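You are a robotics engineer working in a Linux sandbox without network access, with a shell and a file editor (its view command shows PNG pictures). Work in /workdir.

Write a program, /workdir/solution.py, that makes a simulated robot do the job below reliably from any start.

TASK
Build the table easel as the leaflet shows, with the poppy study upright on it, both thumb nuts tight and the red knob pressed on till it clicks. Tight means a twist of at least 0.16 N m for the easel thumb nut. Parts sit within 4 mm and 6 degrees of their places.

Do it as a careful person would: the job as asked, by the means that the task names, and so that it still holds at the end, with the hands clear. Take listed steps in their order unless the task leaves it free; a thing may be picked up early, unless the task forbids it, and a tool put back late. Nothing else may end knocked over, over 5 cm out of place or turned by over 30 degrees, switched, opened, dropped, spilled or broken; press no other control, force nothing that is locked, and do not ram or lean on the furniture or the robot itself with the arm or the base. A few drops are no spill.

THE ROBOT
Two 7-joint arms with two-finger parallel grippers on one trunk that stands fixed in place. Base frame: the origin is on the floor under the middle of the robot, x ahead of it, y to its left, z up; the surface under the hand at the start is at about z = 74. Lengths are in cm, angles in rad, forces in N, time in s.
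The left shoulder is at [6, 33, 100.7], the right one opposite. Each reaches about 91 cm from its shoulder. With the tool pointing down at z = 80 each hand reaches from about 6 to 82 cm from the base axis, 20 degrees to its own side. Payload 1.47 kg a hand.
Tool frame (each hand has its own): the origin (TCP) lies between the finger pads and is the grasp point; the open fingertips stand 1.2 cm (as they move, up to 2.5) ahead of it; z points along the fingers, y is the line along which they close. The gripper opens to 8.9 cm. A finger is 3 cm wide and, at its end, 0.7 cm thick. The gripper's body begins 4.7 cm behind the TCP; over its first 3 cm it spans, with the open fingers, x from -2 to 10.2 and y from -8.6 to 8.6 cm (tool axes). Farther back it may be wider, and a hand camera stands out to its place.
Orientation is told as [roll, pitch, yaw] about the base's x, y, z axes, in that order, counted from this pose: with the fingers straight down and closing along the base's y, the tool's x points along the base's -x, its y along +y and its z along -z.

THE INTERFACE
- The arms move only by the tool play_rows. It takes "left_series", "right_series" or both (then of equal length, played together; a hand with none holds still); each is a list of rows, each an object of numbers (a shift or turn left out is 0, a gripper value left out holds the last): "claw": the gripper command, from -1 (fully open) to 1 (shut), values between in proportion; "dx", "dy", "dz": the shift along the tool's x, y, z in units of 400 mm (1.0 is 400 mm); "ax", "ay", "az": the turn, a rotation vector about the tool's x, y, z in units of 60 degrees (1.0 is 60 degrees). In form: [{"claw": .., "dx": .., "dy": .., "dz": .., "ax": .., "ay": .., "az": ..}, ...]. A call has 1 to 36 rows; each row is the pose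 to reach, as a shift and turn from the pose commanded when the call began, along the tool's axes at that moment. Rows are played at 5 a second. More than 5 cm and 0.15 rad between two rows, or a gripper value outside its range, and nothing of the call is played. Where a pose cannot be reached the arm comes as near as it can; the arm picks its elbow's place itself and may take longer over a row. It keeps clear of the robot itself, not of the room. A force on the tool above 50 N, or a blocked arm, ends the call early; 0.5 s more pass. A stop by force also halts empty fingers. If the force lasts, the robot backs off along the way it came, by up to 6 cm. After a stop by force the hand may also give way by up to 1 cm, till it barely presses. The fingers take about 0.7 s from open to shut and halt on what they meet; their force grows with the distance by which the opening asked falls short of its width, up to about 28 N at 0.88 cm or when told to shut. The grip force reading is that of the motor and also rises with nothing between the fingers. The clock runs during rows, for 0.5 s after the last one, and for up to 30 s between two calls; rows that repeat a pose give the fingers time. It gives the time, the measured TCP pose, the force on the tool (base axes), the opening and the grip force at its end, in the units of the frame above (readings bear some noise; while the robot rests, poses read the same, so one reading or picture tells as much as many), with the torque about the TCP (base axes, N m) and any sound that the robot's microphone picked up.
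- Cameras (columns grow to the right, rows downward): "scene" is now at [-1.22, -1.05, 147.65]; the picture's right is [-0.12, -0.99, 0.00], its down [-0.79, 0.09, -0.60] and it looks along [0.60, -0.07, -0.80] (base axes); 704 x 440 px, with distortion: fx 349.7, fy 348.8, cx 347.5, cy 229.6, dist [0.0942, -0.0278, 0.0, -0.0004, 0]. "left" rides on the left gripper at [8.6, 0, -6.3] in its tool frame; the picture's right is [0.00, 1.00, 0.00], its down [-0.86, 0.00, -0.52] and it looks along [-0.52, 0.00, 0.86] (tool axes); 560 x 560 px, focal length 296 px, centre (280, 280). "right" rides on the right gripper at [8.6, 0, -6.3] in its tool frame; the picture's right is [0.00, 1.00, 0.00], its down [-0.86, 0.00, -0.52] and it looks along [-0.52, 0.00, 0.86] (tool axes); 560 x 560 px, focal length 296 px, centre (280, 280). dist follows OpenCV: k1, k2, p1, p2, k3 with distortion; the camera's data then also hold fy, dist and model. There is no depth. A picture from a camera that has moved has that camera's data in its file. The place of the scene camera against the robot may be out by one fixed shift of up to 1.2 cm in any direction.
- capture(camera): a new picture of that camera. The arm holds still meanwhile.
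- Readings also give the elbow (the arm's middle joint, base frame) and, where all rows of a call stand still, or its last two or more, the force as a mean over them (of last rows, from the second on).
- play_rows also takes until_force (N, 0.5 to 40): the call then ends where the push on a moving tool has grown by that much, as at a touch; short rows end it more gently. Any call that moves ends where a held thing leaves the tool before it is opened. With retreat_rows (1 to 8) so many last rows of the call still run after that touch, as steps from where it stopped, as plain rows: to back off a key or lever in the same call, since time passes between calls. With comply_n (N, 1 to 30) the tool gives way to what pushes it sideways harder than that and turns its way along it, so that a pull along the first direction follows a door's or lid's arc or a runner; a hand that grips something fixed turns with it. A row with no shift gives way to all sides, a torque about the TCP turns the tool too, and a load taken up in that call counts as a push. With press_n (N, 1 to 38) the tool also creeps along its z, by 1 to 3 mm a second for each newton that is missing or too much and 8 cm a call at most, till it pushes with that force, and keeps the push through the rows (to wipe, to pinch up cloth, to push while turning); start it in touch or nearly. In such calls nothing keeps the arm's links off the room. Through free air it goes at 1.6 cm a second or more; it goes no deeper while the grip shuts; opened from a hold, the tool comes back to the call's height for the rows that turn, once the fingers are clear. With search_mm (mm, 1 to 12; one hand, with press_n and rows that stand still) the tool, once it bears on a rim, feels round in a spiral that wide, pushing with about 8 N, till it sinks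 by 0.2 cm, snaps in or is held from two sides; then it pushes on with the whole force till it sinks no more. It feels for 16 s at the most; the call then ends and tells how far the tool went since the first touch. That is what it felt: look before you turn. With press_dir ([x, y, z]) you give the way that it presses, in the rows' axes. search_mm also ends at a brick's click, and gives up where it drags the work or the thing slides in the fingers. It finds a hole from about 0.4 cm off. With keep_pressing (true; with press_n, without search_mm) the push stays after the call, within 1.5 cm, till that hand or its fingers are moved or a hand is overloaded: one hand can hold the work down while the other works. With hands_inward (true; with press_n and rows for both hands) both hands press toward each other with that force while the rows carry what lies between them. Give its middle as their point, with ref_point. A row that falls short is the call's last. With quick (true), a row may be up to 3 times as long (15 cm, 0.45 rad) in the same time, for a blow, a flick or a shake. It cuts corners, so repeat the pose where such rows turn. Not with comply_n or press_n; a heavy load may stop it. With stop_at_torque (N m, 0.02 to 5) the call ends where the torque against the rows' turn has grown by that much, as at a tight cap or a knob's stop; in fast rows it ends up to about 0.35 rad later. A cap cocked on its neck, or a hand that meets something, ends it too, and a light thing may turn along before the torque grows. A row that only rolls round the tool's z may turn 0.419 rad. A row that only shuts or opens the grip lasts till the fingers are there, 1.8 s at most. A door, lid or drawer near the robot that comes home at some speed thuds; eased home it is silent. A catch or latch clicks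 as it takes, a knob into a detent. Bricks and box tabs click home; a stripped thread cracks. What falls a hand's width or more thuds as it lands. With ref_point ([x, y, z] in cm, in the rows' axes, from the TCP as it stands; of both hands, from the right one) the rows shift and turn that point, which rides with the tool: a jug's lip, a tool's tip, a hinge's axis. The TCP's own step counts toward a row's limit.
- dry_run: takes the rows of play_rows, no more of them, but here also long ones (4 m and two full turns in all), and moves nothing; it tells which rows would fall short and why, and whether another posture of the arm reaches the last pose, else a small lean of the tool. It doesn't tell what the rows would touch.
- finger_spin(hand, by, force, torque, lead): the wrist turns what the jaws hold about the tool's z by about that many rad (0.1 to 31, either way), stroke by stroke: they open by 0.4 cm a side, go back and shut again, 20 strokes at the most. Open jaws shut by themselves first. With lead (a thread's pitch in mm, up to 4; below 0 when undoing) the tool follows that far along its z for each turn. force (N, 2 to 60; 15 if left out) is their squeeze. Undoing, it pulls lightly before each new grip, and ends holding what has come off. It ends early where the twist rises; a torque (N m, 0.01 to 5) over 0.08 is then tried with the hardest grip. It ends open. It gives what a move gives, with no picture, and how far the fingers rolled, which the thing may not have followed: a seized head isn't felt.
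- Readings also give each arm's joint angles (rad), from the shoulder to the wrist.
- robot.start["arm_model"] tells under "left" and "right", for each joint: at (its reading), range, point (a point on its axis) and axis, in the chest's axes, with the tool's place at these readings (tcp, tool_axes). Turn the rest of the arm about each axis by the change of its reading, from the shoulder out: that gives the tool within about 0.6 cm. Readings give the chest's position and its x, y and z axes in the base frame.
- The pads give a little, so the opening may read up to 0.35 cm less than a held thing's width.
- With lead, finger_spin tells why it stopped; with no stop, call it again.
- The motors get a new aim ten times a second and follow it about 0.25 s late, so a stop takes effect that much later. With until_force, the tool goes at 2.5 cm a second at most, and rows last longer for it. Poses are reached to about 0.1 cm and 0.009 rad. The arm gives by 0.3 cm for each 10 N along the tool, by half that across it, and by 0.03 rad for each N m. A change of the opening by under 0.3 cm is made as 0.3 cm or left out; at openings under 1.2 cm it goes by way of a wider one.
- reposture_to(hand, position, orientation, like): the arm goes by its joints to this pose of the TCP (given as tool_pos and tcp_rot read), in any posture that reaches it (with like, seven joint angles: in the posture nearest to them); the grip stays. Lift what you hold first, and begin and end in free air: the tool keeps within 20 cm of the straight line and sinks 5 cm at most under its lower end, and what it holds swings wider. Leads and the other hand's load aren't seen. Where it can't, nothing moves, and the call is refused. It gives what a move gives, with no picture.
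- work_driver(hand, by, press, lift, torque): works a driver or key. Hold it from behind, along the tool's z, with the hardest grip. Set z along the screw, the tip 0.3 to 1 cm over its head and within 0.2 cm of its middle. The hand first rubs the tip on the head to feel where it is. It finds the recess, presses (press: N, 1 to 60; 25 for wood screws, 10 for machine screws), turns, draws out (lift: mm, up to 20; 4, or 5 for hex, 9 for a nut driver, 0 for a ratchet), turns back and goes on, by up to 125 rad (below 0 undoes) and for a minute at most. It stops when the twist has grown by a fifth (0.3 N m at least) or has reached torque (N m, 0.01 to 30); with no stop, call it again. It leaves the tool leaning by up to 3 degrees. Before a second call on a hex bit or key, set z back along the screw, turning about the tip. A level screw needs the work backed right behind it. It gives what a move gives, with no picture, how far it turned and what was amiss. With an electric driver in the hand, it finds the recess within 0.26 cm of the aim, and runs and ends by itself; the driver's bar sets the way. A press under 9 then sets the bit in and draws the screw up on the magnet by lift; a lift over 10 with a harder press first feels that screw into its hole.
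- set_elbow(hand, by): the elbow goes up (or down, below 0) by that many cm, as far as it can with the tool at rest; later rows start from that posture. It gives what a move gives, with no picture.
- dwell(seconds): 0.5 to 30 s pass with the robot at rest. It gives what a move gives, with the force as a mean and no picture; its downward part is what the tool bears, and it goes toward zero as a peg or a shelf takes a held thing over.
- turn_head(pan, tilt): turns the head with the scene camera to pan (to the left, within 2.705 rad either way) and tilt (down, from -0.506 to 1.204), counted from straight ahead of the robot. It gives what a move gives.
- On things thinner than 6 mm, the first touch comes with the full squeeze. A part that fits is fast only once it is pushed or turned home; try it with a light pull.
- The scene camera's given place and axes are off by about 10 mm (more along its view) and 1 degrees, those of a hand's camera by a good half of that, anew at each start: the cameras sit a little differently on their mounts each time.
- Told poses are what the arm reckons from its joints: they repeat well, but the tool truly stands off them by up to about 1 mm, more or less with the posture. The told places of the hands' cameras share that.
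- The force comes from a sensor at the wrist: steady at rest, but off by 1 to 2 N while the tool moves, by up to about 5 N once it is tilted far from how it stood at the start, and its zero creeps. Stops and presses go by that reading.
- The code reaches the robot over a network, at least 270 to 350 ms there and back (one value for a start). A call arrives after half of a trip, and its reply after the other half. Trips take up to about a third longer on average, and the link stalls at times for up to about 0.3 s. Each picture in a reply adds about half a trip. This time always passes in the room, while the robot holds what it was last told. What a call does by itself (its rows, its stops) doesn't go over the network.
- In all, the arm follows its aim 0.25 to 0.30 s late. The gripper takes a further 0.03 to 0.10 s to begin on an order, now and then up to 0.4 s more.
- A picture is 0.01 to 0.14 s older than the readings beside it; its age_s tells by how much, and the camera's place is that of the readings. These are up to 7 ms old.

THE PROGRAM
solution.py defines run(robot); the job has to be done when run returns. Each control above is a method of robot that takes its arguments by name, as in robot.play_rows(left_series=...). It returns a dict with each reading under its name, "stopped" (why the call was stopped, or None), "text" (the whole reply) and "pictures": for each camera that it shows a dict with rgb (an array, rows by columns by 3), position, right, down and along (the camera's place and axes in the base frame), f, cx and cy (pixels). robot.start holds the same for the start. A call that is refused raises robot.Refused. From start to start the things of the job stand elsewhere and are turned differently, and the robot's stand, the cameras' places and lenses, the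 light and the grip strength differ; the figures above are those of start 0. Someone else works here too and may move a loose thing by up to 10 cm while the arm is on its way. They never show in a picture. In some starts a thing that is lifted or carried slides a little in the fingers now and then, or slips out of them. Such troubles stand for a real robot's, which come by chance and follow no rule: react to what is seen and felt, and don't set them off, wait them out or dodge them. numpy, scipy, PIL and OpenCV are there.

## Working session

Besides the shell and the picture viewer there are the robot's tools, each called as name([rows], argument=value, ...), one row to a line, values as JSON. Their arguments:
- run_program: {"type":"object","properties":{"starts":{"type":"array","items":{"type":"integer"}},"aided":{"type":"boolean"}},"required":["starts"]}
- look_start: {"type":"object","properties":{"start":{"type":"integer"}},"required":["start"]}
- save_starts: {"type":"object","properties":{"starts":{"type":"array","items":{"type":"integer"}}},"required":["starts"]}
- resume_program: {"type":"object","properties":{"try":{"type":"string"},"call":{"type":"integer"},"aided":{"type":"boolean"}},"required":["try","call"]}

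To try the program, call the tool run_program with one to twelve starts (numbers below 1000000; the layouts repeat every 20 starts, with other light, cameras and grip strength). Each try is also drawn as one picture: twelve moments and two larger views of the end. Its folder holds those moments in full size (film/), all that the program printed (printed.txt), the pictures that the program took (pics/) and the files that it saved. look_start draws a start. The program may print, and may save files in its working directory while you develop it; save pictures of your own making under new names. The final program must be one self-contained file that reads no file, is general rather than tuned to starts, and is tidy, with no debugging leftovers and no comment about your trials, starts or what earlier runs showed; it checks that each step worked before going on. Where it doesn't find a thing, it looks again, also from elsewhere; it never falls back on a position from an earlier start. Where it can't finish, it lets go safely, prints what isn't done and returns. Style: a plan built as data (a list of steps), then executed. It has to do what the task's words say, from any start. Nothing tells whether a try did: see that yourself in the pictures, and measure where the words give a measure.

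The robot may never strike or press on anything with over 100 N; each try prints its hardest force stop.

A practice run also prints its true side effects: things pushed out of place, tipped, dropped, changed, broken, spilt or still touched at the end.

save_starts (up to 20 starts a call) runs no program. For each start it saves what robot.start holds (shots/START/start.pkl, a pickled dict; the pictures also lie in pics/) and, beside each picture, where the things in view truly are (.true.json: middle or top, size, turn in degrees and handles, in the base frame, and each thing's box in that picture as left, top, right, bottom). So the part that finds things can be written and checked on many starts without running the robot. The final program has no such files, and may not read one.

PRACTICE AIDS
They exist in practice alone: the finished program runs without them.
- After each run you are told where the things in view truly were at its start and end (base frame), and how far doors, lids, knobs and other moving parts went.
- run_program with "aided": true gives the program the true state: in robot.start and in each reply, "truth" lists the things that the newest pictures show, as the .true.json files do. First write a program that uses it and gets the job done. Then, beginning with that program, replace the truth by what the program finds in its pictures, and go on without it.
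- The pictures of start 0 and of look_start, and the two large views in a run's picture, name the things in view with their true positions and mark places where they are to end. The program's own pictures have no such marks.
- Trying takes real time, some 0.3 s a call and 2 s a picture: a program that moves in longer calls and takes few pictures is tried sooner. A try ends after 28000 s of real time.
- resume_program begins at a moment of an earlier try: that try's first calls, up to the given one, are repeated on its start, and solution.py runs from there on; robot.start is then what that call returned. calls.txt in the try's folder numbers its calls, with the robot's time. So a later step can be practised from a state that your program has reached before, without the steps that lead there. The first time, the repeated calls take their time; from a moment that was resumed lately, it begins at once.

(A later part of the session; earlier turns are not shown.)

```bash
cd /workdir; cat src/h_motion.py src/i_handle.py
```

```text
# ---------------------------------------------------------------------------- planning moves

@dataclass(eq=False)
class Stance:
    """How an arm meets a part: the tool's pose there, and its pose and posture on the approach."""
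    arm: Arm
    grip: Grip
    T: np.ndarray
    hover: np.ndarray
    q: np.ndarray
    cost: float
    tag: int = 0

    def sweep(self):
        """The room that the arm takes from the approach to the part."""
        linkage, way = self.arm.linkage, self.hover[:3, 3] - self.T[:3, 3]
        q = np.vstack([self.q, linkage.follow(self.q[None], self.T[None])[0]])
        hand = hand_boxes(self.grip.width + 2 * self.grip.play)
        return linkage.links(q) + hand.at(along(self.T, way, np.linspace(0, 1, 4)))


def seconds(q, other):
    """About how long an arm takes between two postures."""
    return abs(q - other).max(-1) / 0.75


class Mover:
    """Plans and makes the arms' moves through free air."""

    def __init__(self, robot, scene):
        self.scene = scene
        self.arms = [Arm(robot, "left"), Arm(robot, "right")]
        self.trunk = Boxes.of(((-12, -50, 60), (15, 50, 76)), ((-10, -9, 60), (6, 9, 160)), *(
            arm.linkage.shoulder + [(-8, -8, -27), (8, 8, 8)] for arm in self.arms))
        self.random = np.random.default_rng(1)

    def other(self, arm):
        return self.arms[arm is self.arms[0]]

    def obstacles(self, arm):
        return self.scene.room() + self.scene.boxes([arm.load])

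    def postures(self, arm, tools, obstacles, way=None):
        """The easiest clear posture for each tool pose, and its cost: infinite if there is none.
        With a way, the posture is that for the pose shifted by it, and must lead back."""
        best, costs = np.zeros((len(tools), 7)), np.full(len(tools), np.inf)
        if not len(tools):
            return best, costs
        linkage = arm.linkage
        index, q = linkage.solve(tools)
        cost = np.zeros(len(index))
        for share in (0, 0.5, 1) if len(index) and way is not None else [0] * bool(len(index)):
            if share:
                q, reached = linkage.follow(q, along(tools[index], way, [share])[:, 0], 5)
                cost[~reached] = np.inf
            room = linkage.gaps(q, obstacles)
            cost += np.where(room > 1, 0.05 * (3 - room), np.inf)
            cost += linkage.strain(q)[0] / (1 if way is None else 3)
        cost += 0.08 * seconds(q, arm.joints)
        for k in np.argsort(-cost):
            best[index[k]], costs[index[k]] = q[k], cost[k]
        return best, costs

    def stances(self, wishes, parts, way, things):
        """Stances for the wishes (arm, grip) on a part at any of its poses, coming from way and
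        clear of the things' boxes. Each is tagged with the index of its pose."""
        room = self.scene.room() + self.trunk
        shares = np.linspace(0, 1, int(np.linalg.norm(way) / 2.5) + 2)
        clear = {}
        for grip in {grip: None for _, grip in wishes}:
            hand = hand_boxes(grip.width + 2 * grip.play) + hand_boxes(grip.width)[:4]
            tools = np.reshape(parts, (-1, 4, 4)) @ grip.T
            tags = np.flatnonzero((tools[:, 2, 2] < 0.05) & (hand.gaps(tools, room, 0.2) > 0.05))
            gaps = hand.gaps(along(tools[tags], way, shares), things, 1.3).reshape(-1, len(shares))
            clear[grip] = [(tag, tools[tag], grip.cost + 1.5 * max(0.7 - gap.min(), 0))
                           for tag, gap in zip(tags, gaps) if gap.min() > 0.08 and gap[-1] > 0.6]
        found = []
        for arm in self.arms:
            options = [(grip, *entry) for who, grip in wishes if who is arm for entry in clear[grip]]
            q, costs = self.postures(arm, np.array([o[2] for o in options]),
                                     self.scene.room() + things, way)
            found += [Stance(arm, grip, T, pose(way) @ T, q[k], cost + costs[k], tag)
                      for k, (grip, tag, T, cost) in enumerate(options) if costs[k] < np.inf]
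        return sorted(found, key=lambda stance: stance.cost)

    def gaps(self, arm, q, obstacles):
        """Tool poses for the postures, and the least gap between arm and obstacles in each."""
        tools = arm.linkage.forward(q)[0]
        return tools, np.minimum(arm.hand().gaps(tools, obstacles + self.trunk, 3.5),
                                 arm.linkage.gaps(q, obstacles, 3.5))

    def passable(self, arm, a, b, obstacles):
        """Whether the joints can go straight from one posture to another. The gap to the
        obstacles may be small near the ends and must be wide between them."""
        tools, gaps = self.gaps(arm, np.linspace(a, b, int(abs(b - a).max() / 0.05) + 3), obstacles)
        gone = np.r_[0, np.cumsum(np.linalg.norm(np.diff(tools[:, :3, 3], axis=0), axis=1))]
        needed = np.minimum(gaps[0] + 0.15 * gone, gaps[-1] + 0.15 * (gone[-1] - gone))
        return (gaps > np.minimum(needed - np.clip(needed / 2, 0.05, 0.4), 3.2)).all()

    def raised(self, arm, q):
        """The posture, and the same with the hand higher up or drawn in."""
        T = arm.linkage.forward(q[None])[0][0]
        inward = unit((arm.linkage.shoulder - T[:3, 3]) * (1, 1, 0))
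        ways = [7 * Z, 15 * Z + 4 * inward, 24 * Z + 12 * inward, 4 * Z - 12 * T[:3, 2],
                8 * Z + 12 * inward, -5 * T[:3, 2]]
        goals = np.array([pose(way) @ T for way in ways])
        others, reached = arm.linkage.follow(np.tile(q, (len(goals), 1)), goals, 10)
        return np.vstack([q, others[reached]])

    def route(self, arm, q, obstacles):
        """The quickest clear list of postures that leads to q, or None."""
        linkage, random, n = arm.linkage, self.random, 90
        starts, ends = self.raised(arm, arm.joints), self.raised(arm, q)
        share = np.clip(random.uniform(-0.2, 1.2, (n, 1)) + random.normal(0, 0.3, (n, 7)), 0, 1)
        mixed = (1 - share) * random.choice(starts, n) + share * random.choice(ends, n)
        mixed[:, 1] -= random.uniform(0, 0.7, n)
        mixed[:, 0] += random.normal(0, 0.2, n)
        nodes = np.vstack([starts[1:], ends[1:], np.clip(mixed, linkage.low, linkage.high)])
        nodes = np.vstack([arm.joints, q, nodes[self.gaps(arm, nodes, obstacles)[1] > 2.5]])
        costs = 1.2 + seconds(nodes[:, None], nodes) + 0.05 * abs(nodes[:, None] - nodes).sum(2)
        passable = functools.cache(lambda a, b: self.passable(arm, nodes[a], nodes[b], obstacles))
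        for _ in range(400):
            lengths, onward = dijkstra(costs, indices=1, return_predecessors=True)
            if lengths[0] == np.inf:
                break
            route = [0]
            while route[-1] != 1:
                route.append(onward[route[-1]])
            closed = next((leg for leg in zip(route, route[1:]) if not passable(*leg)), None)
            if closed is None:
                return nodes[route[1:]]
            costs[closed] = costs[closed[::-1]] = np.inf
        return None

    def go(self, arm, goal, q):
        """Swings the arm to a pose and posture; tells whether there was a clear way."""
        route = self.route(arm, q, self.obstacles(arm) + self.other(arm).boxes())
        for stop in [] if route is None else route:
            arm.swing(stop, goal if np.array_equal(stop, q) else None)
        return route is not None

    def travel(self, arm, goal, q, needed=None, opening=WIDE_OPEN):
        """Takes the tool to the goal in posture q. The other arm makes way unless it holds a part;
        needed is further room that it must not take up. An empty hand travels wide open, or with
        the given opening where it would not fit otherwise."""
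        other = self.other(arm)
        self.withdraw(arm)
        if not arm.load and hand_boxes(WIDE_OPEN).at(goal).touch(self.obstacles(arm), 1.2):
            arm.set_fingers(min(opening, arm.opening))
        else:
            self.spread(arm)
        needed = arm.linkage.links(q[None]) + arm.hand().at(goal) + (needed or Boxes())
        if (needed.touch(other.boxes(), 2.5) and not other.load) or not self.go(arm, goal, q):
            if not other.load:
                self.retire(other)
            if not self.go(arm, goal, q):
                raise Trouble(f"there is no clear way for the {arm.side} arm")
        self.spread(arm)

    def spread(self, arm):
        """Opens an empty hand wide, out of its camera's way, where there is room."""
        obstacles = self.obstacles(arm) + self.other(arm).boxes()
        if not arm.load and not hand_boxes(WIDE_OPEN).at(arm.tool).touch(obstacles, 0.8):
            arm.set_fingers(WIDE_OPEN)

    def retire(self, arm):
        """Takes an arm out of the way, to its own side."""
        self.withdraw(arm)
        spot = pose((32, np.sign(arm.linkage.shoulder[1]) * 44, 108), DOWN)
        if np.linalg.norm(spot[:3, 3] - arm.tool[:3, 3]) > 3:
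            tools = np.array([spot @ turn(Z, k * PI / 6) for k in range(12)])
            q, costs = self.postures(arm, tools, self.obstacles(arm) + self.other(arm).boxes())
            best = np.argmin(costs + 0.3 * seconds(q, arm.joints))
            if costs[best] == np.inf or not self.go(arm, tools[best], q[best]):
                raise Trouble(f"the {arm.side} arm cannot make way")

    def withdraw(self, arm, wanted=0.5):
        """Backs the hand out in a straight line, if it stands close to anything."""
        obstacles = self.obstacles(arm) + self.other(arm).boxes()
        now = arm.hand().at(arm.tool).clearance(obstacles).min()
        if now >= wanted:
            return
        back, inward = -arm.tool[:3, 2], unit((arm.linkage.shoulder - arm.tool[:3, 3]) * (1, 1, 0))
        lengths, options = np.arange(1.0, 21.0), []
        for rank, way in enumerate(unit([back, Z, back + Z, back + 0.5 * inward, Z + inward, inward])):
            tools = along(arm.tool, way, lengths)
            q, reached = arm.linkage.follow(np.tile(arm.joints, (len(tools), 1)), tools, 8)
            gaps, links = arm.hand().gaps(tools, obstacles), arm.linkage.gaps(q, obstacles)
            worst = np.minimum.accumulate(np.where(reached, np.minimum(gaps, links), -9))
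            merit = np.minimum(gaps, 2.2) + 8 * np.minimum(worst - min(now, 0.25), 0)
            options += zip(merit - 0.03 * lengths - 0.1 * rank, tools)
        arm.move(max(options, key=lambda option: option[0])[1], step=2.5)

    def crossed(self, arm, q, taken):
        """For each posture, whether the taken room lies between it and the arm's own side."""
        outward = -np.sign(arm.linkage.shoulder[1] * arm.linkage.axes[0, 2])
        swung = (q[:, None] - np.outer([0.15, 0.3, 0.5], [outward, 0.3, 0, 0, 0, 0, 0])).reshape(-1, 7)
        return self.gaps(arm, swung, taken)[1].reshape(-1, 3).min(1) < 2.5

    def viewpoint(self, arm, point, taken, flaw, reach=(15, 25), heights=(0.25, 1.15)):
        """A tool pose and posture from which the arm's camera sees a point, with the arm clear of
        the taken room. flaw(tool) rates what the picture would lack."""
        n, random = 800, self.random
        bearing, height = random.uniform(-PI, PI, n), random.uniform(*heights, n)
        out = np.column_stack([np.cos(bearing) * np.cos(height), np.sin(bearing) * np.cos(height),
                               np.sin(height)])
        sight = unit(random.normal(size=(n, 3)) * 0.12 - out)
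        right = unit(np.cross(random.normal(size=(n, 3)) * 0.8 - Z, sight))
        cameras = np.tile(SAME, (n, 1, 1))
        cameras[:, :3] = np.stack([right, np.cross(sight, right), sight,
                                   point + out * random.uniform(*reach, (n, 1))], 2)
        tools = np.vstack([[arm.tool], cameras @ inv(CAMERA)])
        obstacles = self.obstacles(arm) + taken
        clear = (arm.hand().gaps(tools, obstacles + self.trunk, 2.5) > 2.2) & (tools[:, 2, 2] < 0.1)
        here = clear[0] and not arm.linkage.links(arm.joints[None]).touch(obstacles, 1.5)
        tools = tools[1:][clear[1:]][:250]
        q, costs = self.postures(arm, tools, obstacles + taken.grown(1.5))
        costs += 0.3 + 0.05 * seconds(q, arm.joints) + 3 * self.crossed(arm, q, taken)
        options = [(costs[k] + flaw(tools[k]), tools[k], q[k])
                   for k in np.argsort(costs)[:30] if costs[k] < np.inf]
        options += [(flaw(arm.tool), arm.tool, None)] * bool(here)
        LOG("viewpoints", len(tools), len(options), np.sort([o[0] for o in options])[:3])
        return [option[1:] for option in sorted(options, key=lambda option: option[0])]

    def take_viewpoint(self, arm, *arguments, **options):
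        for tool, q in self.viewpoint(arm, *arguments, **options)[:6]:
            try:
                if q is not None:
                    self.travel(arm, tool, q)
                return True
            except Trouble as trouble:
                LOG("viewpoint failed:", trouble)
                if arm.reply["stopped"]:
                    raise
        return False


# ---------------------------------------------------------------------------- handling parts

class Handler(Mover):
    """Finds loose parts, takes them up and sets them down."""
    LIFT = 8 * Z
    work_room = Boxes()    # where parts are better not set down

    def look(self, *arms):
        return [arm.capture(self.other(arm)) for arm in arms]

    def overview(self, arm, spots):
        """Pictures straight down, or nearly so, from camera positions with the hand's yaw and lean."""
        views = []
        for position, yaw, lean in spots:
            T = pose(axes=DOWN) @ turn(Z, yaw) @ turn(Y, lean)
            tools = np.array([shift(*(position - (T @ CAMERA)[:3, 3]))
                              @ T @ turn(Z, slack) for slack in (0, 0.4, -0.4)])
            q, costs = self.postures(arm, tools, self.obstacles(arm))
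            best = np.argmin(costs + (0, 1, 1))
            if costs[best] < np.inf:
                self.travel(arm, tools[best], q[best])
                views += self.look(arm)
        return views

    def survey(self, aside=0.0):
        """Pictures of the whole table from both hands."""
        views = []
        for arm, y, side in zip(self.arms, (14, -30), (1, -1)):
            views += self.overview(arm, [((31, y + aside, 116), 0, 0.25),
                                         ((44, y - aside, 116), side * PI / 2, 0.25),
                                         ((60, y + aside, 116), PI, 0.54)])
        return views

    def views_round(self, point, height=32):
        """Pictures of a place on the table from three sides."""
        arm = self.arms[bool(point[1] < -4)]
        out = (point - arm.linkage.shoulder) * (1, 1, 0)
        middle = arm.linkage.shoulder * (1, 1, 0) + unit(out) * np.clip(np.linalg.norm(out), 32, 58)
        bearing = -np.arctan2(out[1], out[0])
        spots = []
        for swing, lean in ((PI, 0.54), (PI / 2, 0.3), (-PI / 2, 0.3)):
            side = (pose(axes=DOWN) @ turn(Z, bearing + swing))[:3, 0]
            spots.append((middle + (TABLE + height) * Z + side * (0.54 - lean) * height,
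                          bearing + swing, lean))
        return self.overview(arm, spots)

    def take_stock(self):
        """Calibrates the cameras and finds everything, looking again for what is missing."""
        scene, views = self.scene, []
        for aside in (0, 9, -9):
            views += self.survey(aside)
            if not scene.base.guess and scene.calibrate(views):
                for arm in self.arms[::-1]:
                    x, y = scene.base.T[:2, 3]
                    views += self.overview(arm, [((min(x - 3, 62), y, 106), PI, 0.54)])
                scene.calibrate(views)
            if scene.base.guess:
                scene.chart_table(views)
                scene.take_stock(views)
                scene.refine(views)
                scene.chart_table(views)
            LOG("missing", [t.kind.name for t in scene.things if not t.guess])
            if len(scene.known()) == len(scene.things):
                return
        raise Trouble("not found: " + ", ".join(t.kind.name for t in scene.things if not t.guess))

    def relocate(self, thing, near):
        """Looks for a thing that is not where it was thought to be."""
        thing.guess, thing.carrier, views = None, None, []
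        for more in (lambda: self.look(*self.arms), lambda: self.views_round(near), self.survey,
                     lambda: self.survey(9)):
            views += more()
            if self.scene.find(thing, views, ways=None):
                LOG("found again:", thing.kind.name, thing.T[:3, 3])
                return
        raise Trouble(f"the {thing.kind.name} cannot be found")

    def picks(self, thing, wishes):
        """Stances for taking a thing where it is."""
        parts = [thing.T @ T for T in thing.kind.turns]
        return self.stances(wishes, parts, self.LIFT, self.scene.boxes([thing]))

    def sight(self, arm, thing):
        """Measures a loose thing from where the hand stands; tells whether it is there."""
        guess, before, views = thing.guess, thing.guess.T, self.look(arm)
        for wide in (1.5, 4):
            guess.T = before
            if self.scene.measure(views, [thing], wide)[0] > 0.55:
                return True
        guess.T = before
        return False

    def grasp(self, thing, stance):
        """Closes the hand on a thing. If a look shows it elsewhere, it is only found again."""
        arm, grip = stance.arm, stance.grip
        opening = grip.width + 2 * grip.play
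        LOG("grasp", thing.kind.name, arm.side, thing.kind.grips.index(grip), round(stance.cost, 2), stance.T[:3, 3])
        self.travel(arm, stance.hover, stance.q, stance.sweep(), opening)
        if not self.sight(arm, thing):
            self.relocate(thing, thing.T[:3, 3])
            return False
        part = thing.T @ thing.kind.turns[stance.tag]
        if thing.kind.axis is not None:
            part = pose(part[:3, 3], aligned(stance.T @ inv(grip.T), part, thing.kind.axis))
        goal = part @ grip.T
        LOG("off by", gap(goal, stance.T))
        if (gap(goal, stance.T) > np.array([1.0, 0.2])).any():
            return False
        sides = hand_boxes(opening + 2).at(along(goal, self.LIFT, [0.35, 0.6]))
        above = pose(self.LIFT * (1 if sides.touch(self.scene.boxes([thing]), 0.5) else 0.6)) @ goal
        arm.move(above, opening=opening)
        if arm.move(goal, step=0.5, until_force=5) and self.still_there(arm, thing):
            arm.set_fingers(0)
            if -0.5 < arm.opening - grip.width < 0.3:
                thing.set(inv(arm.tool) @ part, arm, shift(0, 0, finger_reach(grip.width) - 0.7))
                arm.load, arm.grip = thing, grip
                return True
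            arm.set_fingers(opening)
        LOG("missed")
        arm.move(pose(self.LIFT) @ goal)
        return False

    def still_there(self, arm, thing):
        """Whether a last look from between the open fingers leaves no doubt about the thing."""
        seen, nudge = self.scene.sightings(thing, self.look(arm)), Guess(cm=0.1, rad=0.01)
        seen[0].chain = seen[0].chain + [nudge]
        fit(seen, [nudge])
        LOG("still there", len(seen[0]), support(seen), SHOW([seen[0].view], seen))
        return len(seen[0]) < 40 or support(seen) > 0.45

    def take(self, thing, stance):
        """Grasps and lifts a thing, and sees how it sits in the fingers."""
        if not self.grasp(thing, stance):
            return False
        arm = stance.arm
        arm.move(pose(Z) @ arm.aim, pose(self.LIFT) @ arm.aim)
        self.check_load(arm)
        return True

    def check_load(self, arm, *others, untouched=False):
        """Measures the held thing anew, with any things that it is to meet."""
        things = [arm.load, *others]
        if not arm.holds():
            raise Trouble(f"the {arm.load.kind.name} is no longer in the fingers")
        views = self.look(arm, self.other(arm)) if others else self.look(arm)
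        guesses = [t.guess for t in things] + [view.chain[1] for view in views]
        before, results = [(g.T, g.home, g.cov) for g in guesses], []
        for bounds in (1, 3, 8):
            for guess, state in zip(guesses, before):
                guess.T, guess.home, guess.cov = state
            shares = self.scene.measure(views, things, bounds, untouched and bounds == 1)
            results.append((shares[0] - 0.05 * np.log(bounds), bounds, shares, [g.T for g in guesses]))
            if results[-1][0] > 0.68:
                break
        _, bounds, shares, poses = max(results, key=lambda result: result[0])
        for guess, T in zip(guesses, poses):
            guess.T = T
        LOG("bounds", bounds)
        LOG("in hand", to_twist(inv(arm.load.guess.nominal) @ arm.load.guess.T))
        if bounds > 1:
            arm.load.guess.settle((1, 0, 1, 0, 1, 0))
        if others and shares[-1] < 0.55:
            self.scene.base.guess = None
            raise Trouble("the base is not where it was")

    def held(self, arm):
        """The grip that the hand has on its load, as last seen."""
        return Grip(inv(arm.load.local), arm.grip.width, 0, arm.grip.play)

    def let_go(self, arm, grip):
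        arm.load = None
        arm.set_fingers(min(grip.width + 2 * grip.play, WIDE_OPEN))
        self.withdraw(arm, 1.5)

    def set_down(self, arm, stance):
        """Carries the load to a stance over the table and leaves it there."""
        thing = arm.load
        self.travel(arm, stance.hover, stance.q, stance.sweep())
        part = stance.T @ inv(stance.grip.T)
        self.check_load(arm)
        goal = part @ inv(thing.local)
        arm.move(pose(2 * Z) @ goal, pose(0.8 * Z) @ goal, step=2.5)
        arm.move(pose(-0.3 * Z) @ goal, step=0.12, until_force=2.5)
        thing.set(part)
        self.let_go(arm, arm.grip)

    def spots(self, thing, keep_out):
        """Free places on the table for a thing, the likeliest to serve first."""
        scene, kind = self.scene, thing.kind
        x, y = np.mgrid[scene.near_edge + 3:78:3, -54:40:3].reshape(2, -1)
        points = np.column_stack([x, y, np.full(len(x), TABLE)])
        reach = np.min([np.linalg.norm((points - arm.linkage.shoulder)[:, :2], axis=1)
                        for arm in self.arms], 0)
        cost = 0.03 * np.linalg.norm(points - thing.T[:3, 3], axis=1) + ((reach - 46) / 14) ** 2
        yaws = np.arange(12) * PI / 6 if kind.axis is not Z else [0]
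        poses = np.array([pose(p) @ turn(Z, yaw) @ kind.rests[0] for p in points for yaw in yaws])
        boxes = kind.shape.body.at(poses)
        gaps = np.minimum(boxes.clearance(scene.boxes([thing])), boxes.clearance(keep_out) + 1.0)
        cells = np.clip(Chart.cells(boxes.grown(0.5).corners()), 0, np.array(Chart.SIZE) - 1)
        gaps[~ndimage.binary_erosion(scene.bare, iterations=4)[cells[..., 0], cells[..., 1]].all(1)] = 0
        gaps[(boxes.middle - boxes.extent())[:, 1] < -50] = 0
        gaps = gaps.reshape(len(poses), -1).min(1)
        cost = np.repeat(cost, len(yaws)) + 0.5 * (3 - gaps) + self.random.uniform(0, 0.6, len(poses))
        order = np.argsort(cost + 3 * (kind.shape.body.gaps(poses, self.work_room) < 0))
        return poses[order[gaps[order] > 1.3]]

    def putting(self, thing, nows, laters, keep_out):
        """A stance for setting a thing down with one of the wishes in nows (with their costs),
        such that one of those in laters can take it up again."""
        spots, turns, things = self.spots(thing, keep_out), thing.kind.turns, self.scene.boxes([thing])
        size = 24 if len(turns) < 8 else 4
        for first in range(0, min(len(spots), 16 * size), size):
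            parts = [T @ spin for T in spots[first:first + size] for spin in turns]
            again = {}
            for s in self.stances(laters, parts, self.LIFT, things)[::-1]:
                again[s.tag // len(turns)] = s.cost + laters[s.arm, s.grip]
            parts = [T for k, T in enumerate(parts) if k // len(turns) in again]
            options = [(s.cost + nows[s.arm, s.grip] + again[sorted(again)[s.tag // len(turns)]], s)
                       for s in (self.stances(nows, parts, self.LIFT, things) if parts else [])]
            if options:
                return min(options, key=lambda option: option[0])[1]
        raise Trouble(f"there is no free place for the {thing.kind.name}")

    def set_aside(self, arm, laters, keep_out=Boxes()):
        self.set_down(arm, self.putting(arm.load, {(arm, self.held(arm)): 0}, laters, keep_out))

    def shift_thing(self, thing, laters, keep_out=Boxes()):
        """Moves a loose thing to a place from which one of the wishes in laters can take it."""
        for _ in range(4):
            picks = {}
            for s in self.picks(thing, list(itertools.product(self.arms, thing.kind.grips)))[::-1]:
                picks[s.arm, s.grip] = s
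            if not picks:
                raise Trouble(f"no hand can get at the {thing.kind.name}")
            nows = {wish: s.cost for wish, s in sorted(picks.items(), key=lambda p: p[1].cost)[:8]}
            put = self.putting(thing, nows, laters, keep_out)
            if self.take(thing, picks[put.arm, put.grip]):
                found = self.stances([(put.arm, self.held(put.arm))], [put.T @ inv(put.grip.T)],
                                     self.LIFT, self.scene.boxes([thing]))
                if found:
                    self.set_down(put.arm, found[0])
                else:
                    self.set_aside(put.arm, laters, keep_out)
                return
        raise Trouble(f"the {thing.kind.name} could not be taken up")

    def handy(self, kind):
        """The wishes with which a kind of part is usually built in."""
        return {(arm, grip): grip.cost for arm in self.arms for grip in kind.grips if grip.cost < 0.5}

    def clear(self, boxes):
        """Moves the loose parts that lie within the boxes to places outside them."""
        for thing in self.scene.movable():
            if thing.shape.hull.at(thing.T).touch(boxes):
                LOG("clearing", thing.kind.name)
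                self.shift_thing(thing, self.handy(thing.kind), boxes.grown(0.5))
```

```bash
cd /workdir; cat src/j_build.py
```

```text
# ---------------------------------------------------------------------------- the plan

@dataclass(eq=False)
class Step:
    """One step of the leaflet.

    seat: the part's pose on the base. approach: where it comes from, in the base's axes.
    gates: the holes or posts that it meets on the way, each as a list of (point on the part,
    name of an earlier step, point on that step's part). way: its direction of travel, in its own
    axes. finish: the Builder method that brings it home from the last gate.
    """
    name: str
    kind: str
    seat: np.ndarray = None
    approach: tuple = ()
    gates: tuple = ()
    finish: str = "bottom_out"
    way: tuple = (0, 0, -1)
    drop: float = 0.0
    force: float = 8.0
    peek: tuple = ()


FOOT = 0.8    # height of the uprights' and the mast's feet in the base
THREAD_PITCH = 1.0    # mm
NUT_TORQUE = 0.22    # N m, with a margin over the 0.16 that counts as tight
O = (0, 0, 0)
SIDES = (("right", 7.5), ("left", -7.5))
PLAN = [
    Step("base", "base"),
    *(Step(f"{side} upright", "upright", shift(x, 2, FOOT), (0, 0, 5.2),
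           [[(O, "base", (x, 2, 2.8))]]) for side, x in SIDES),
    *(Step(f"{side} brace", "brace", shift(x, 4.825, 0.8), (0, 1.8, 5),
           [[((0, 0.225, 0), "base", (x, 5.05, 2.8))]]) for side, x in SIDES),
    *(Step(f"{side} pin", "pin", shift(x, 2, FOOT + 5.6), (0, -6.4, 0),
           [[((0, 2.6, 0), f"{side} upright", (0, -0.8, 5.6))]], "slide_home", (0, 1, 0), force=2.0)
      for side, x in SIDES),
    Step("ledge", "ledge", shift(0, 1.05, FOOT + 6), (0, 0, 16),
         [[((x, 0.95, 0), f"{side} upright", (0, 0, 17.3)) for side, x in SIDES]],
         peek=(0, -3.5, 3.6)),
    Step("mast", "mast", shift(0, 2, FOOT), (0, 0, 10.7),
         [[(O, "ledge", (0, 0.95, 1.4))], [(O, "base", (0, 2, 2.8))]]),
    Step("cross rail", "rail", shift(0, 2, FOOT + 17.3), (0, 0, 9.3),
         [[(O, "mast", (0, 0, 23.6))],
          [((x, 0, 0), f"{side} upright", (0, 0, 19.7)) for side, x in SIDES]], peek=(0, -3, 2)),
    *(Step(f"{side} washer", "washer", shift(x, 2, FOOT + 18.5), (0, 0, 4),
           [[(O, f"{side} upright", (0, 0, 19.7))]], drop=0.35) for side, x in SIDES),
    *(Step(f"{side} thumb nut", "nut", shift(x, 2, FOOT + 18.8), (0, 0, 4),
           [[(O, f"{side} upright", (0, 0, 19.7))]], "screw_down") for side, x in SIDES),
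    Step("poppy study", "study", shift(0, -0.62, FOOT + 7.42) @ turn(X, -0.08), (0, -2, 4),
         [[(O, "ledge", (0, -1.65, 2.2))]]),
    Step("top clamp", "clamp", shift(0, 1.5, FOOT + 20.5), (0, 0, 6.2),
         [[((0, 0.5, 0.6), "mast", (0, 0, 23.6))]]),
    Step("red knob", "knob", shift(0, 2, FOOT + 23.6), (0, 0, 3.6),
         [[(O, "mast", (0, 0, 24.4))]], "click_on"),
    Step("water pot", "pot", shift(-7, -5, 0.8), (0, -1, 5), [[(O, "base", (-7, -5, 2.8))]]),
    Step("brush beaker", "beaker", shift(7, -5, 0.8), (0, -1, 5), [[(O, "base", (7, -5, 2.8))]]),
]


# ---------------------------------------------------------------------------- building

def flat(x, y, yaw):
    """A pose on the table, or an array of them."""
    T = np.tile(SAME, np.shape(x) + (1, 1))
    T[..., :3, :3] = Rotation.from_rotvec(np.multiply.outer(yaw, Z)).as_matrix()
    T[..., 0, 3], T[..., 1, 3], T[..., 2, 3] = x, y, TABLE
    return T


class Builder(Handler):
    """Carries out the steps of the plan."""
    WORK_ROOM = Boxes.of(((-16, -20, 0), (16, 14, 9)))
    STANDOFF = 0.45

    def __init__(self, robot):
        super().__init__(robot, Scene())
        self.built = {}
        self.site = None

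    # ---- the base is turned side-on to the robot, so that one hand has each of its faces

    def base_tracks(self, goals):
        """Ways for the base to the goals, as rows of (x, y, yaw), each with a cost."""
        T = self.scene.base.T
        start, share = np.r_[T[:2, 3], yaw_of(T)], np.linspace(0, 1, 9)[1:, None]
        for goal in goals:
            for dx, dy, turned in [(None, None, 0.5), (0, 5, 0), (0, -5, 0)] + list(
                    itertools.product((-8, -4), (-4, 0, 4), (0, 0.3))):
                via = (start + goal) / 2 if dx is None else start + (dx, dy, turned * (goal - start)[2])
                length = np.linalg.norm((via - start)[:2]) + np.linalg.norm((goal - via)[:2])
                yield (0.05 * length + 0.3 * (dx is not None),
                       np.vstack([start + share * (via - start), via + share * (goal - via)]))

    def best_tracks(self, goals):
        """For each goal the way that disturbs the fewest parts and no fixture, and its cost."""
        scene, base = self.scene, self.scene.base
        costs, tracks = map(np.array, zip(*self.base_tracks(goals)))
        swept = base.shape.hull.at(flat(*tracks.reshape(-1, 3).T))
        for thing in scene.known([base] + scene.riders()):
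            boxes = thing.shape.body.at(thing.T)
            now = base.shape.hull.at(base.T).clearance(boxes)[0]
            gaps = swept.clearance(boxes, 2).reshape(len(tracks), -1)
            costs += (gaps.min(1) < min(1.0, now - 0.2)) * (3 if thing in scene.movable() else 100)
        overhang = scene.near_edge - (swept.middle - swept.extent())[:, 0].reshape(len(tracks), -1)
        costs += 100 * (overhang[:, -1] > -0.5)
        best = costs.reshape(len(goals), -1).argmin(1) + np.arange(len(goals)) * len(costs) // len(goals)
        return tracks[best], costs[best]

    def rehearse(self, site):
        """How awkward the steps would be for the arms with the base at a site."""
        scene, base, costs = self.scene, flat(*site), []
        gone, built = scene.movable() + [scene.base], scene.base.shape.hull.at(base)
        for step in PLAN[1:]:
            wishes = self.fitting(KINDS[step.kind])
            if step.kind in ("pin", "study"):
                for thing in scene.every(step.kind):
                    wishes = {(s.arm, s.grip): 0 for s in self.picks(thing, wishes)} or wishes
                gone = gone + scene.every(step.kind)
            found = self.seatings(step, wishes, base, scene.boxes(gone) + built)
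            costs.append(found[0].cost if found else 50)
            built += KINDS[step.kind].shape.hull.at(base @ step.seat)
        LOG("rehearsed", site, round(sum(costs), 1), np.round(costs, 1))
        return sum(costs)

    def choose_site(self):
        """A place for the base at which the hands can do every step."""
        sites = np.array(list(itertools.product(np.arange(44, 60, 2.5), np.arange(-16, 9, 3.0),
                                                (-0.3, -0.15, 0, 0.15, 0.3))))
        costs = self.best_tracks(sites)[1]
        promise, tried = costs + (((sites - (51, -6, 0)) / (6, 7, 0.25)) ** 2).sum(1), []
        while promise.min() < 100 and len(tried) < (4 if min(tried, default=[50])[0] < 50 else 14):
            k = promise.argmin()
            tried.append((costs[k] + self.rehearse(sites[k]), k))
            promise += 4 * np.exp(-(((sites - sites[k]) / (3, 3.5, 0.18)) ** 2).sum(1))
        if not tried:
            raise Trouble("there is no room to turn the base")
        return sites[min(tried)[1]]

    def drag(self, track):
        """Drags the base along as much of the track as one grip allows."""
        base, options = self.scene.base, []
        obstacles = self.scene.room() + self.scene.boxes([base] + self.scene.riders())
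        for stance in self.picks(base, list(itertools.product(self.arms, base.kind.grips))):
            linkage, tools = stance.arm.linkage, track @ stance.grip.T
            hand = hand_boxes(stance.grip.width + 2 * stance.grip.play)
            gaps = hand.gaps(tools, obstacles)
            q, count = linkage.follow(stance.q[None], stance.T[None])[0], 0
            for tool, room in zip(tools, gaps):
                q, reached = linkage.follow(q, tool[None], 5)
                if (not reached[0] or room < 0.4 or linkage.strain(q)[0][0] > 2
                        or linkage.links(q).touch(obstacles, 1.5)):
                    break
                count += 1
            options.append((stance.cost - 5 * count / len(track), count, stance))
        _, count, stance = min([o for o in options if o[1]] or [(0, 0, None)], key=lambda o: o[0])
        if not count:
            raise Trouble("no hand can get at the base")
        arm = stance.arm
        swept = hand_boxes(WIDE_OPEN).at(track[:count] @ stance.grip.T)
        if self.other(arm).boxes().touch(swept.grown(12)):
            self.retire(self.other(arm))
        if self.grasp(base, stance):
            LOG("drag", count, "of", len(track))
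            try:
                lifted = [pose(0.12 * Z) @ T @ inv(base.local) for T in track[:count]]
                arm.play(arm.path(pose(0.12 * Z) @ arm.aim, *lifted, step=1.8)
                         + [pose(-0.12 * Z) @ lifted[-1]])
            finally:
                base.set(SAME, pivot=SAME)
                T = arm.tool @ inv(stance.grip.T)
                base.guess = Guess(flat(*T[:2, 3], yaw_of(T)))
                self.let_go(arm, stance.grip)
            arm.move(pose(self.LIFT / 2) @ arm.aim)
            self.spread(arm)
            if not self.sight(arm, base):
                self.relocate(base, base.T[:3, 3])

    def place_base(self):
        """Brings the base to its site, or back there if it has strayed far."""
        base = self.scene.base
        if self.site is None:
            self.site = self.choose_site()
            self.work_room = self.WORK_ROOM.at(flat(*self.site))
        for _ in range(7):
            if (gap(base.T, flat(*self.site)) < np.array((3, 0.2) if self.built else (1.2, 0.08))).all():
                base.seat, self.built["base"] = SAME, base
                return
            for arm in self.arms:
                if arm.load:
                    self.set_aside(arm, self.handy(arm.load.kind))
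            tracks, costs = self.best_tracks([self.site])
            LOG("base track", costs[0], tracks[0][[7, 15]])
            if costs[0] > 100:
                self.site = None
                raise Trouble("the base's way is blocked")
            self.clear(base.shape.hull.grown(0.75).at(flat(*tracks[0].T)))
            self.drag(flat(*tracks[0].T))
        raise Trouble("the base could not be turned")

    # ---- fetching a part

    def fitting(self, kind):
        """The wishes with which a kind of part may be built in."""
        return [(arm, grip) for arm in self.arms for grip in kind.grips if grip.cost < 5]

    def seatings(self, step, wishes, base, things):
        """Stances for putting a part in its place. An arm that reaches round to the other arm's
        side of the easel leaves that little room to watch from."""
        seat = base @ step.seat @ pose(-step.drop * np.array(step.way))
        found = self.stances(wishes, [seat @ T for T in KINDS[step.kind].turns],
                             base[:3, :3] @ step.approach, things)
        for s in found:
            wrist = moved(s.T, -22 * Z) - seat[:3, 3]
            s.cost += 0.15 * max(-wrist[1] * np.sign(s.arm.linkage.shoulder[1]), 0)
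        return sorted(found, key=lambda stance: stance.cost)

    def fetch(self, step):
        """Gets the step's part into a hand so that it can be put in place; gives that stance."""
        scene, kind = self.scene, KINDS[step.kind]

        def seatings(wishes, without):
            return self.seatings(step, wishes, scene.base.T, scene.boxes(without))

        for _ in range(8):
            for arm in self.arms:
                if arm.load and arm.load.kind is kind:
                    found = seatings([(arm, self.held(arm))], [arm.load])
                    if found:
                        return found[0]
                if arm.load:
                    self.set_aside(arm, self.handy(arm.load.kind))
            things = [t for t in scene.loose() if t.kind is kind]
            finals = {(s.arm, s.grip): s.cost
                      for s in seatings(self.fitting(kind), things if len(things) == 1 else [])[::-1]}
            if not finals:
                blocked = seatings(self.fitting(kind), scene.movable())
                if not blocked:
                    raise Trouble("no hand reaches the place")
                self.clear(blocked[0].sweep().grown(1.2))
                continue
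            options = [(s.cost + finals[s.arm, s.grip], thing, s)
                       for thing in things for s in self.picks(thing, finals)]
            if options:
                self.take(*min(options, key=lambda option: option[0])[1:])
            else:
                LOG("relay", kind.name)
                self.shift_thing(things[0], finals)
        raise Trouble(f"no {kind.name} could be taken up in a way that serves")

    # ---- putting it in

    def gate_pose(self, step, gate):
        """The pose in which the part just meets a gate."""
        hosts = [self.built[name] for _, name, _ in gate]
        own = np.array([point for point, _, _ in gate], float)
        theirs = np.array([moved(host.T, point) for host, (_, _, point) in zip(hosts, gate)])
        if len(gate) == 1:
            axes = (hosts[0].T @ inv(hosts[0].seat) @ step.seat)[:3, :3]
        else:
            axes = (self.scene.base.T @ step.seat)[:3, :3]
            across = (theirs[0] - theirs[1]) @ axes
            axes = axes @ turn(Z, np.arctan2(across[1], across[0]))[:3, :3]
        return pose(theirs.mean(0) - axes @ own.mean(0), axes)

    def hosts(self, gate):
        return list({self.built[name]: None for name in [n for _, n, _ in gate] + ["base"]})

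    def blindness(self, tools, subjects, points, way):
        """How far, in cm, cameras on hands at these poses leave the part's place against its
        hosts in doubt, across its way. Subjects are (shape, pose), the part first."""
        fixed = Boxes.join(shape.core.at(T) for shape, T in subjects) + self.scene.boxes(
            [arm.load for arm in self.arms], "core")
        hands = Boxes.join(hand_boxes(opening).at(tool)[:-3] for tool, opening in tools)
        total = np.tile(np.eye(3) / 0.3 ** 2, (len(points), 1, 1))
        for tool, _ in tools:
            camera = tool @ CAMERA
            eye, known = camera[:3, 3], np.tile(np.eye(3), (2, len(points), 1, 1))
            for k, (shape, T) in enumerate(subjects):
                edge, tangents = shape.outline(moved(inv(T), eye), 0.03)
                edge, tangents = moved(T, edge), tangents @ T[:3, :3].T
                local = moved(inv(camera), edge)
                keep = (abs(local[:, :2]).max(1) < 0.85 * local[:, 2]) & ~(fixed + hands).hide(edge, eye)
                pull = unit(np.cross(tangents, edge - eye)) * 500 / np.linalg.norm(local, axis=1)[:, None]
                near = keep / (1 + (np.linalg.norm(edge - points[:, None], axis=2) / 3.5) ** 2)
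                known[min(k, 1)] += np.einsum("pn,ni,nj->pij", near, pull, pull)
            total += np.linalg.inv(np.linalg.inv(known).sum(0))
        across = np.eye(3) - 0.9 * np.outer(way, way)
        return np.sqrt(np.einsum("ij,pji->p", across, np.linalg.inv(total)).max())

    def watch(self, step, gate, stance):
        """Brings the free hand's camera to where it best sees the part meet the gate."""
        arm, watcher = stance.arm, self.other(stance.arm)
        meeting = self.gate_pose(step, gate)
        way = meeting[:3, :3] @ step.way
        part = pose(-self.STANDOFF * way) @ meeting
        holder = part @ arm.load.kind.turns[stance.tag] @ inv(arm.load.local)
        points = moved(meeting, [point for point, _, _ in gate])
        subjects = [(arm.load.shape, part)] + [(host.shape, host.T) for host in self.hosts(gate)]
        taken = stance.sweep() + arm.boxes() + arm.load.shape.hull.at(part)
        spread = np.ptp(points, axis=0).max()

        def flaw(tool):
            return 40 * self.blindness([(holder, arm.opening), (tool, WIDE_OPEN)], subjects, points, way)

        if not self.take_viewpoint(watcher, points.mean(0), taken, flaw,
                                   reach=(14 + spread / 4, 24 + spread / 4)):
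            self.retire(watcher)

    def line_up(self, step, gate, stance):
        """Brings the part to just before a gate, by sight; gives the way and the distance left."""
        arm, thing = stance.arm, stance.arm.load
        own, spin = [point for point, _, _ in gate], inv(thing.kind.turns[stance.tag])
        if step.peek and gate is step.gates[0]:
            goal = self.gate_pose(step, gate) @ pose(step.peek) @ inv(thing.T @ spin) @ arm.tool
            arm.move(pose(max(goal[2, 3] - arm.aim[2, 3], 0) * Z) @ arm.aim, goal, step=2)
        for attempt in range(8):
            self.check_load(arm, *self.hosts(gate), untouched=attempt > 0)
            wanted = self.gate_pose(step, gate) @ pose(-self.STANDOFF * np.array(step.way))
            off = moved(inv(wanted) @ thing.T @ spin, own) - own
            way, ahead = wanted[:3, :3] @ step.way, (off @ step.way).mean()
            aside = np.linalg.norm(np.cross(off, step.way), axis=1).max()
            LOG("line up", off.round(3).tolist(), to_twist(inv(wanted) @ thing.T @ spin)[3:])
            if (aside < 0.03 + 0.02 * attempt and abs(ahead) < 0.25
                    and gap(wanted, thing.T @ spin)[1] < 0.025):
                return way, self.STANDOFF - ahead
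            goal = wanted @ inv(thing.T @ spin) @ arm.tool
            detour = [pose(way * ahead) @ goal] if ahead < -0.5 else []
            arm.move(*detour, goal, step=1.2)
        raise Trouble(f"the {step.kind} cannot be lined up")

    def push(self, arm, way, distance, force, step=0.1):
        """Moves along a way until the push grows by force; gives how far the tool went."""
        start = arm.tool[:3, 3]
        arm.move(pose(distance * way) @ arm.aim, step=step, until_force=force)
        LOG("pushed", round((arm.tool[:3, 3] - start) @ way, 2), "of", round(distance, 2))
        return (arm.tool[:3, 3] - start) @ way

    def feel(self, arm, way, force):
        """Lets the part feel round for its hole; gives how far it went on."""
        start = arm.tool[:3, 3]
        if force > 7:
            arm.press([arm.aim], way, force, search_mm=3)
        else:
            side = unit(np.cross(way, (1, 2, 3)))
            spiral = [pose(0.03 * np.sqrt(k) * moved(turn(way, 2.2 * np.sqrt(8 * k)), side)) @ arm.aim
                      for k in range(30)]
            arm.press(spiral + [arm.aim] * 2, way, force)
        LOG("felt", arm.tool[:3, 3] - start, arm.force)
        return (arm.tool[:3, 3] - start) @ way

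    def enter(self, step, gate, stance):
        """Gets the part into a gate; gives the way and how deep it went."""
        arm = stance.arm
        for attempt in range(4):
            way, before = self.line_up(step, gate, stance)
            depth = self.push(arm, way, before + 0.6, min(step.force, 3)) - before
            if 0.1 < depth < 0.5:
                depth += self.push(arm, way, 0.7 - depth, min(step.force + 1, 5))
            if depth < 0.35:
                depth += self.feel(arm, way, step.force)
            if depth > 0.35:
                return way, depth
            arm.move(pose(-(depth + self.STANDOFF) * way) @ arm.aim)
        raise Trouble(f"the {step.kind} does not go in")

    def remaining(self, step, gate):
        """How far the part travels from a gate to its seat."""
        point, name, host_point = gate[0]
        way = step.seat[:3, :3] @ step.way
        return (moved(step.seat, point) - moved(self.built[name].seat, host_point)) @ way

    def bottom_out(self, step, stance):
        gate = step.gates[-1]
        way, depth = self.enter(step, gate, stance)
        left = self.remaining(step, gate) - step.drop - depth
        if left > 0.9:
            left -= self.push(stance.arm, way, left - 0.5, 7, step=0.4)
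        if left > -0.3:
            left -= self.push(stance.arm, way, left + 0.4, 4)
        LOG("left", left)
        if left > 0.35:
            raise Trouble(f"the {step.kind} is stuck on its way")

    def slide_home(self, step, stance):
        gate = step.gates[-1]
        way, depth = self.enter(step, gate, stance)
        left = self.remaining(step, gate) - depth
        if left - self.push(stance.arm, way, left, 4, step=0.25) > 0.25:
            raise Trouble(f"the {step.kind} is stuck on its way")

    def screw_down(self, step, stance):
        """Sets the nut on its stud and turns it till it is tight."""
        arm = stance.arm
        way, before = self.line_up(step, step.gates[-1], stance)
        self.push(arm, way, before + 0.7, 3)
        for _ in range(5):
            arm.command("finger_spin", hand=arm.side, by=31, lead=THREAD_PITCH, torque=NUT_TORQUE)
            arm.aim = arm.tool
            LOG("SPIN", arm.tool[:3, 3], arm.reply.get("fingers rolled"), arm.reply.get("strokes"), arm.reply.get("heard"))
            if "torque asked for" in (arm.reply["stopped"] or ""):
                return
        raise Trouble("the nut does not get tight")

    def click_on(self, step, stance):
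        """Presses the knob on, harder each time, till it is heard to click."""
        arm = stance.arm
        way, before = self.line_up(step, step.gates[-1], stance)
        self.push(arm, way, before + 0.5, 5)
        for force in (15, 15, 10, 8):
            self.push(arm, way, 1.5, force, step=0.2)
            LOG("CLICK", arm.tool[:3, 3], arm.force, arm.reply.get("heard"))
            if arm.reply.get("heard"):
                return
        raise Trouble("the knob does not click")

    def put_in(self, step):
        stance = self.fetch(step)
        arm, thing = stance.arm, stance.arm.load
        LOG("seating", arm.side, round(stance.cost, 2))
        self.travel(arm, stance.hover, stance.q, stance.sweep())
        for gate in step.gates:
            self.watch(step, gate, stance)
            if gate is not step.gates[-1]:
                self.enter(step, gate, stance)
        getattr(self, step.finish)(step, stance)
        thing.seat = step.seat
        thing.set(step.seat, self.scene.base, step.seat)
        self.built[step.name] = thing
        self.let_go(arm, arm.grip)
        self.spread(arm)
        self.scene.measure(self.look(*self.arms), [thing, self.scene.base], 2)
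        LOG("seated", step.name, to_twist(inv(step.seat) @ thing.local))

    def recover(self):
        """Backs both hands off and finds out where things are after a mishap."""
        scene, near = self.scene, 50 * X
        for arm in self.arms:
            if arm.load:
                arm.play([arm.aim] * 3, 0)
            if arm.load and not arm.holds():
                arm.load.guess, arm.load, near = None, None, arm.tool[:3, 3]
            self.withdraw(arm, 1.5)
            self.spread(arm)
        for thing in scene.things:
            if not thing.guess:
                self.relocate(thing, flat(*self.site)[:3, 3] if thing is scene.base else near)

    def do(self, step):
        """Carries out a step, starting it afresh after a mishap."""
        for attempt in range(4):
            try:
                if attempt:
                    self.recover()
                self.place_base()
                if step.name not in self.built:
                    self.put_in(step)
                return
            except Trouble as trouble:
                LOG("TROUBLE", trouble)
                reason = str(trouble)
        raise Trouble(reason)
```

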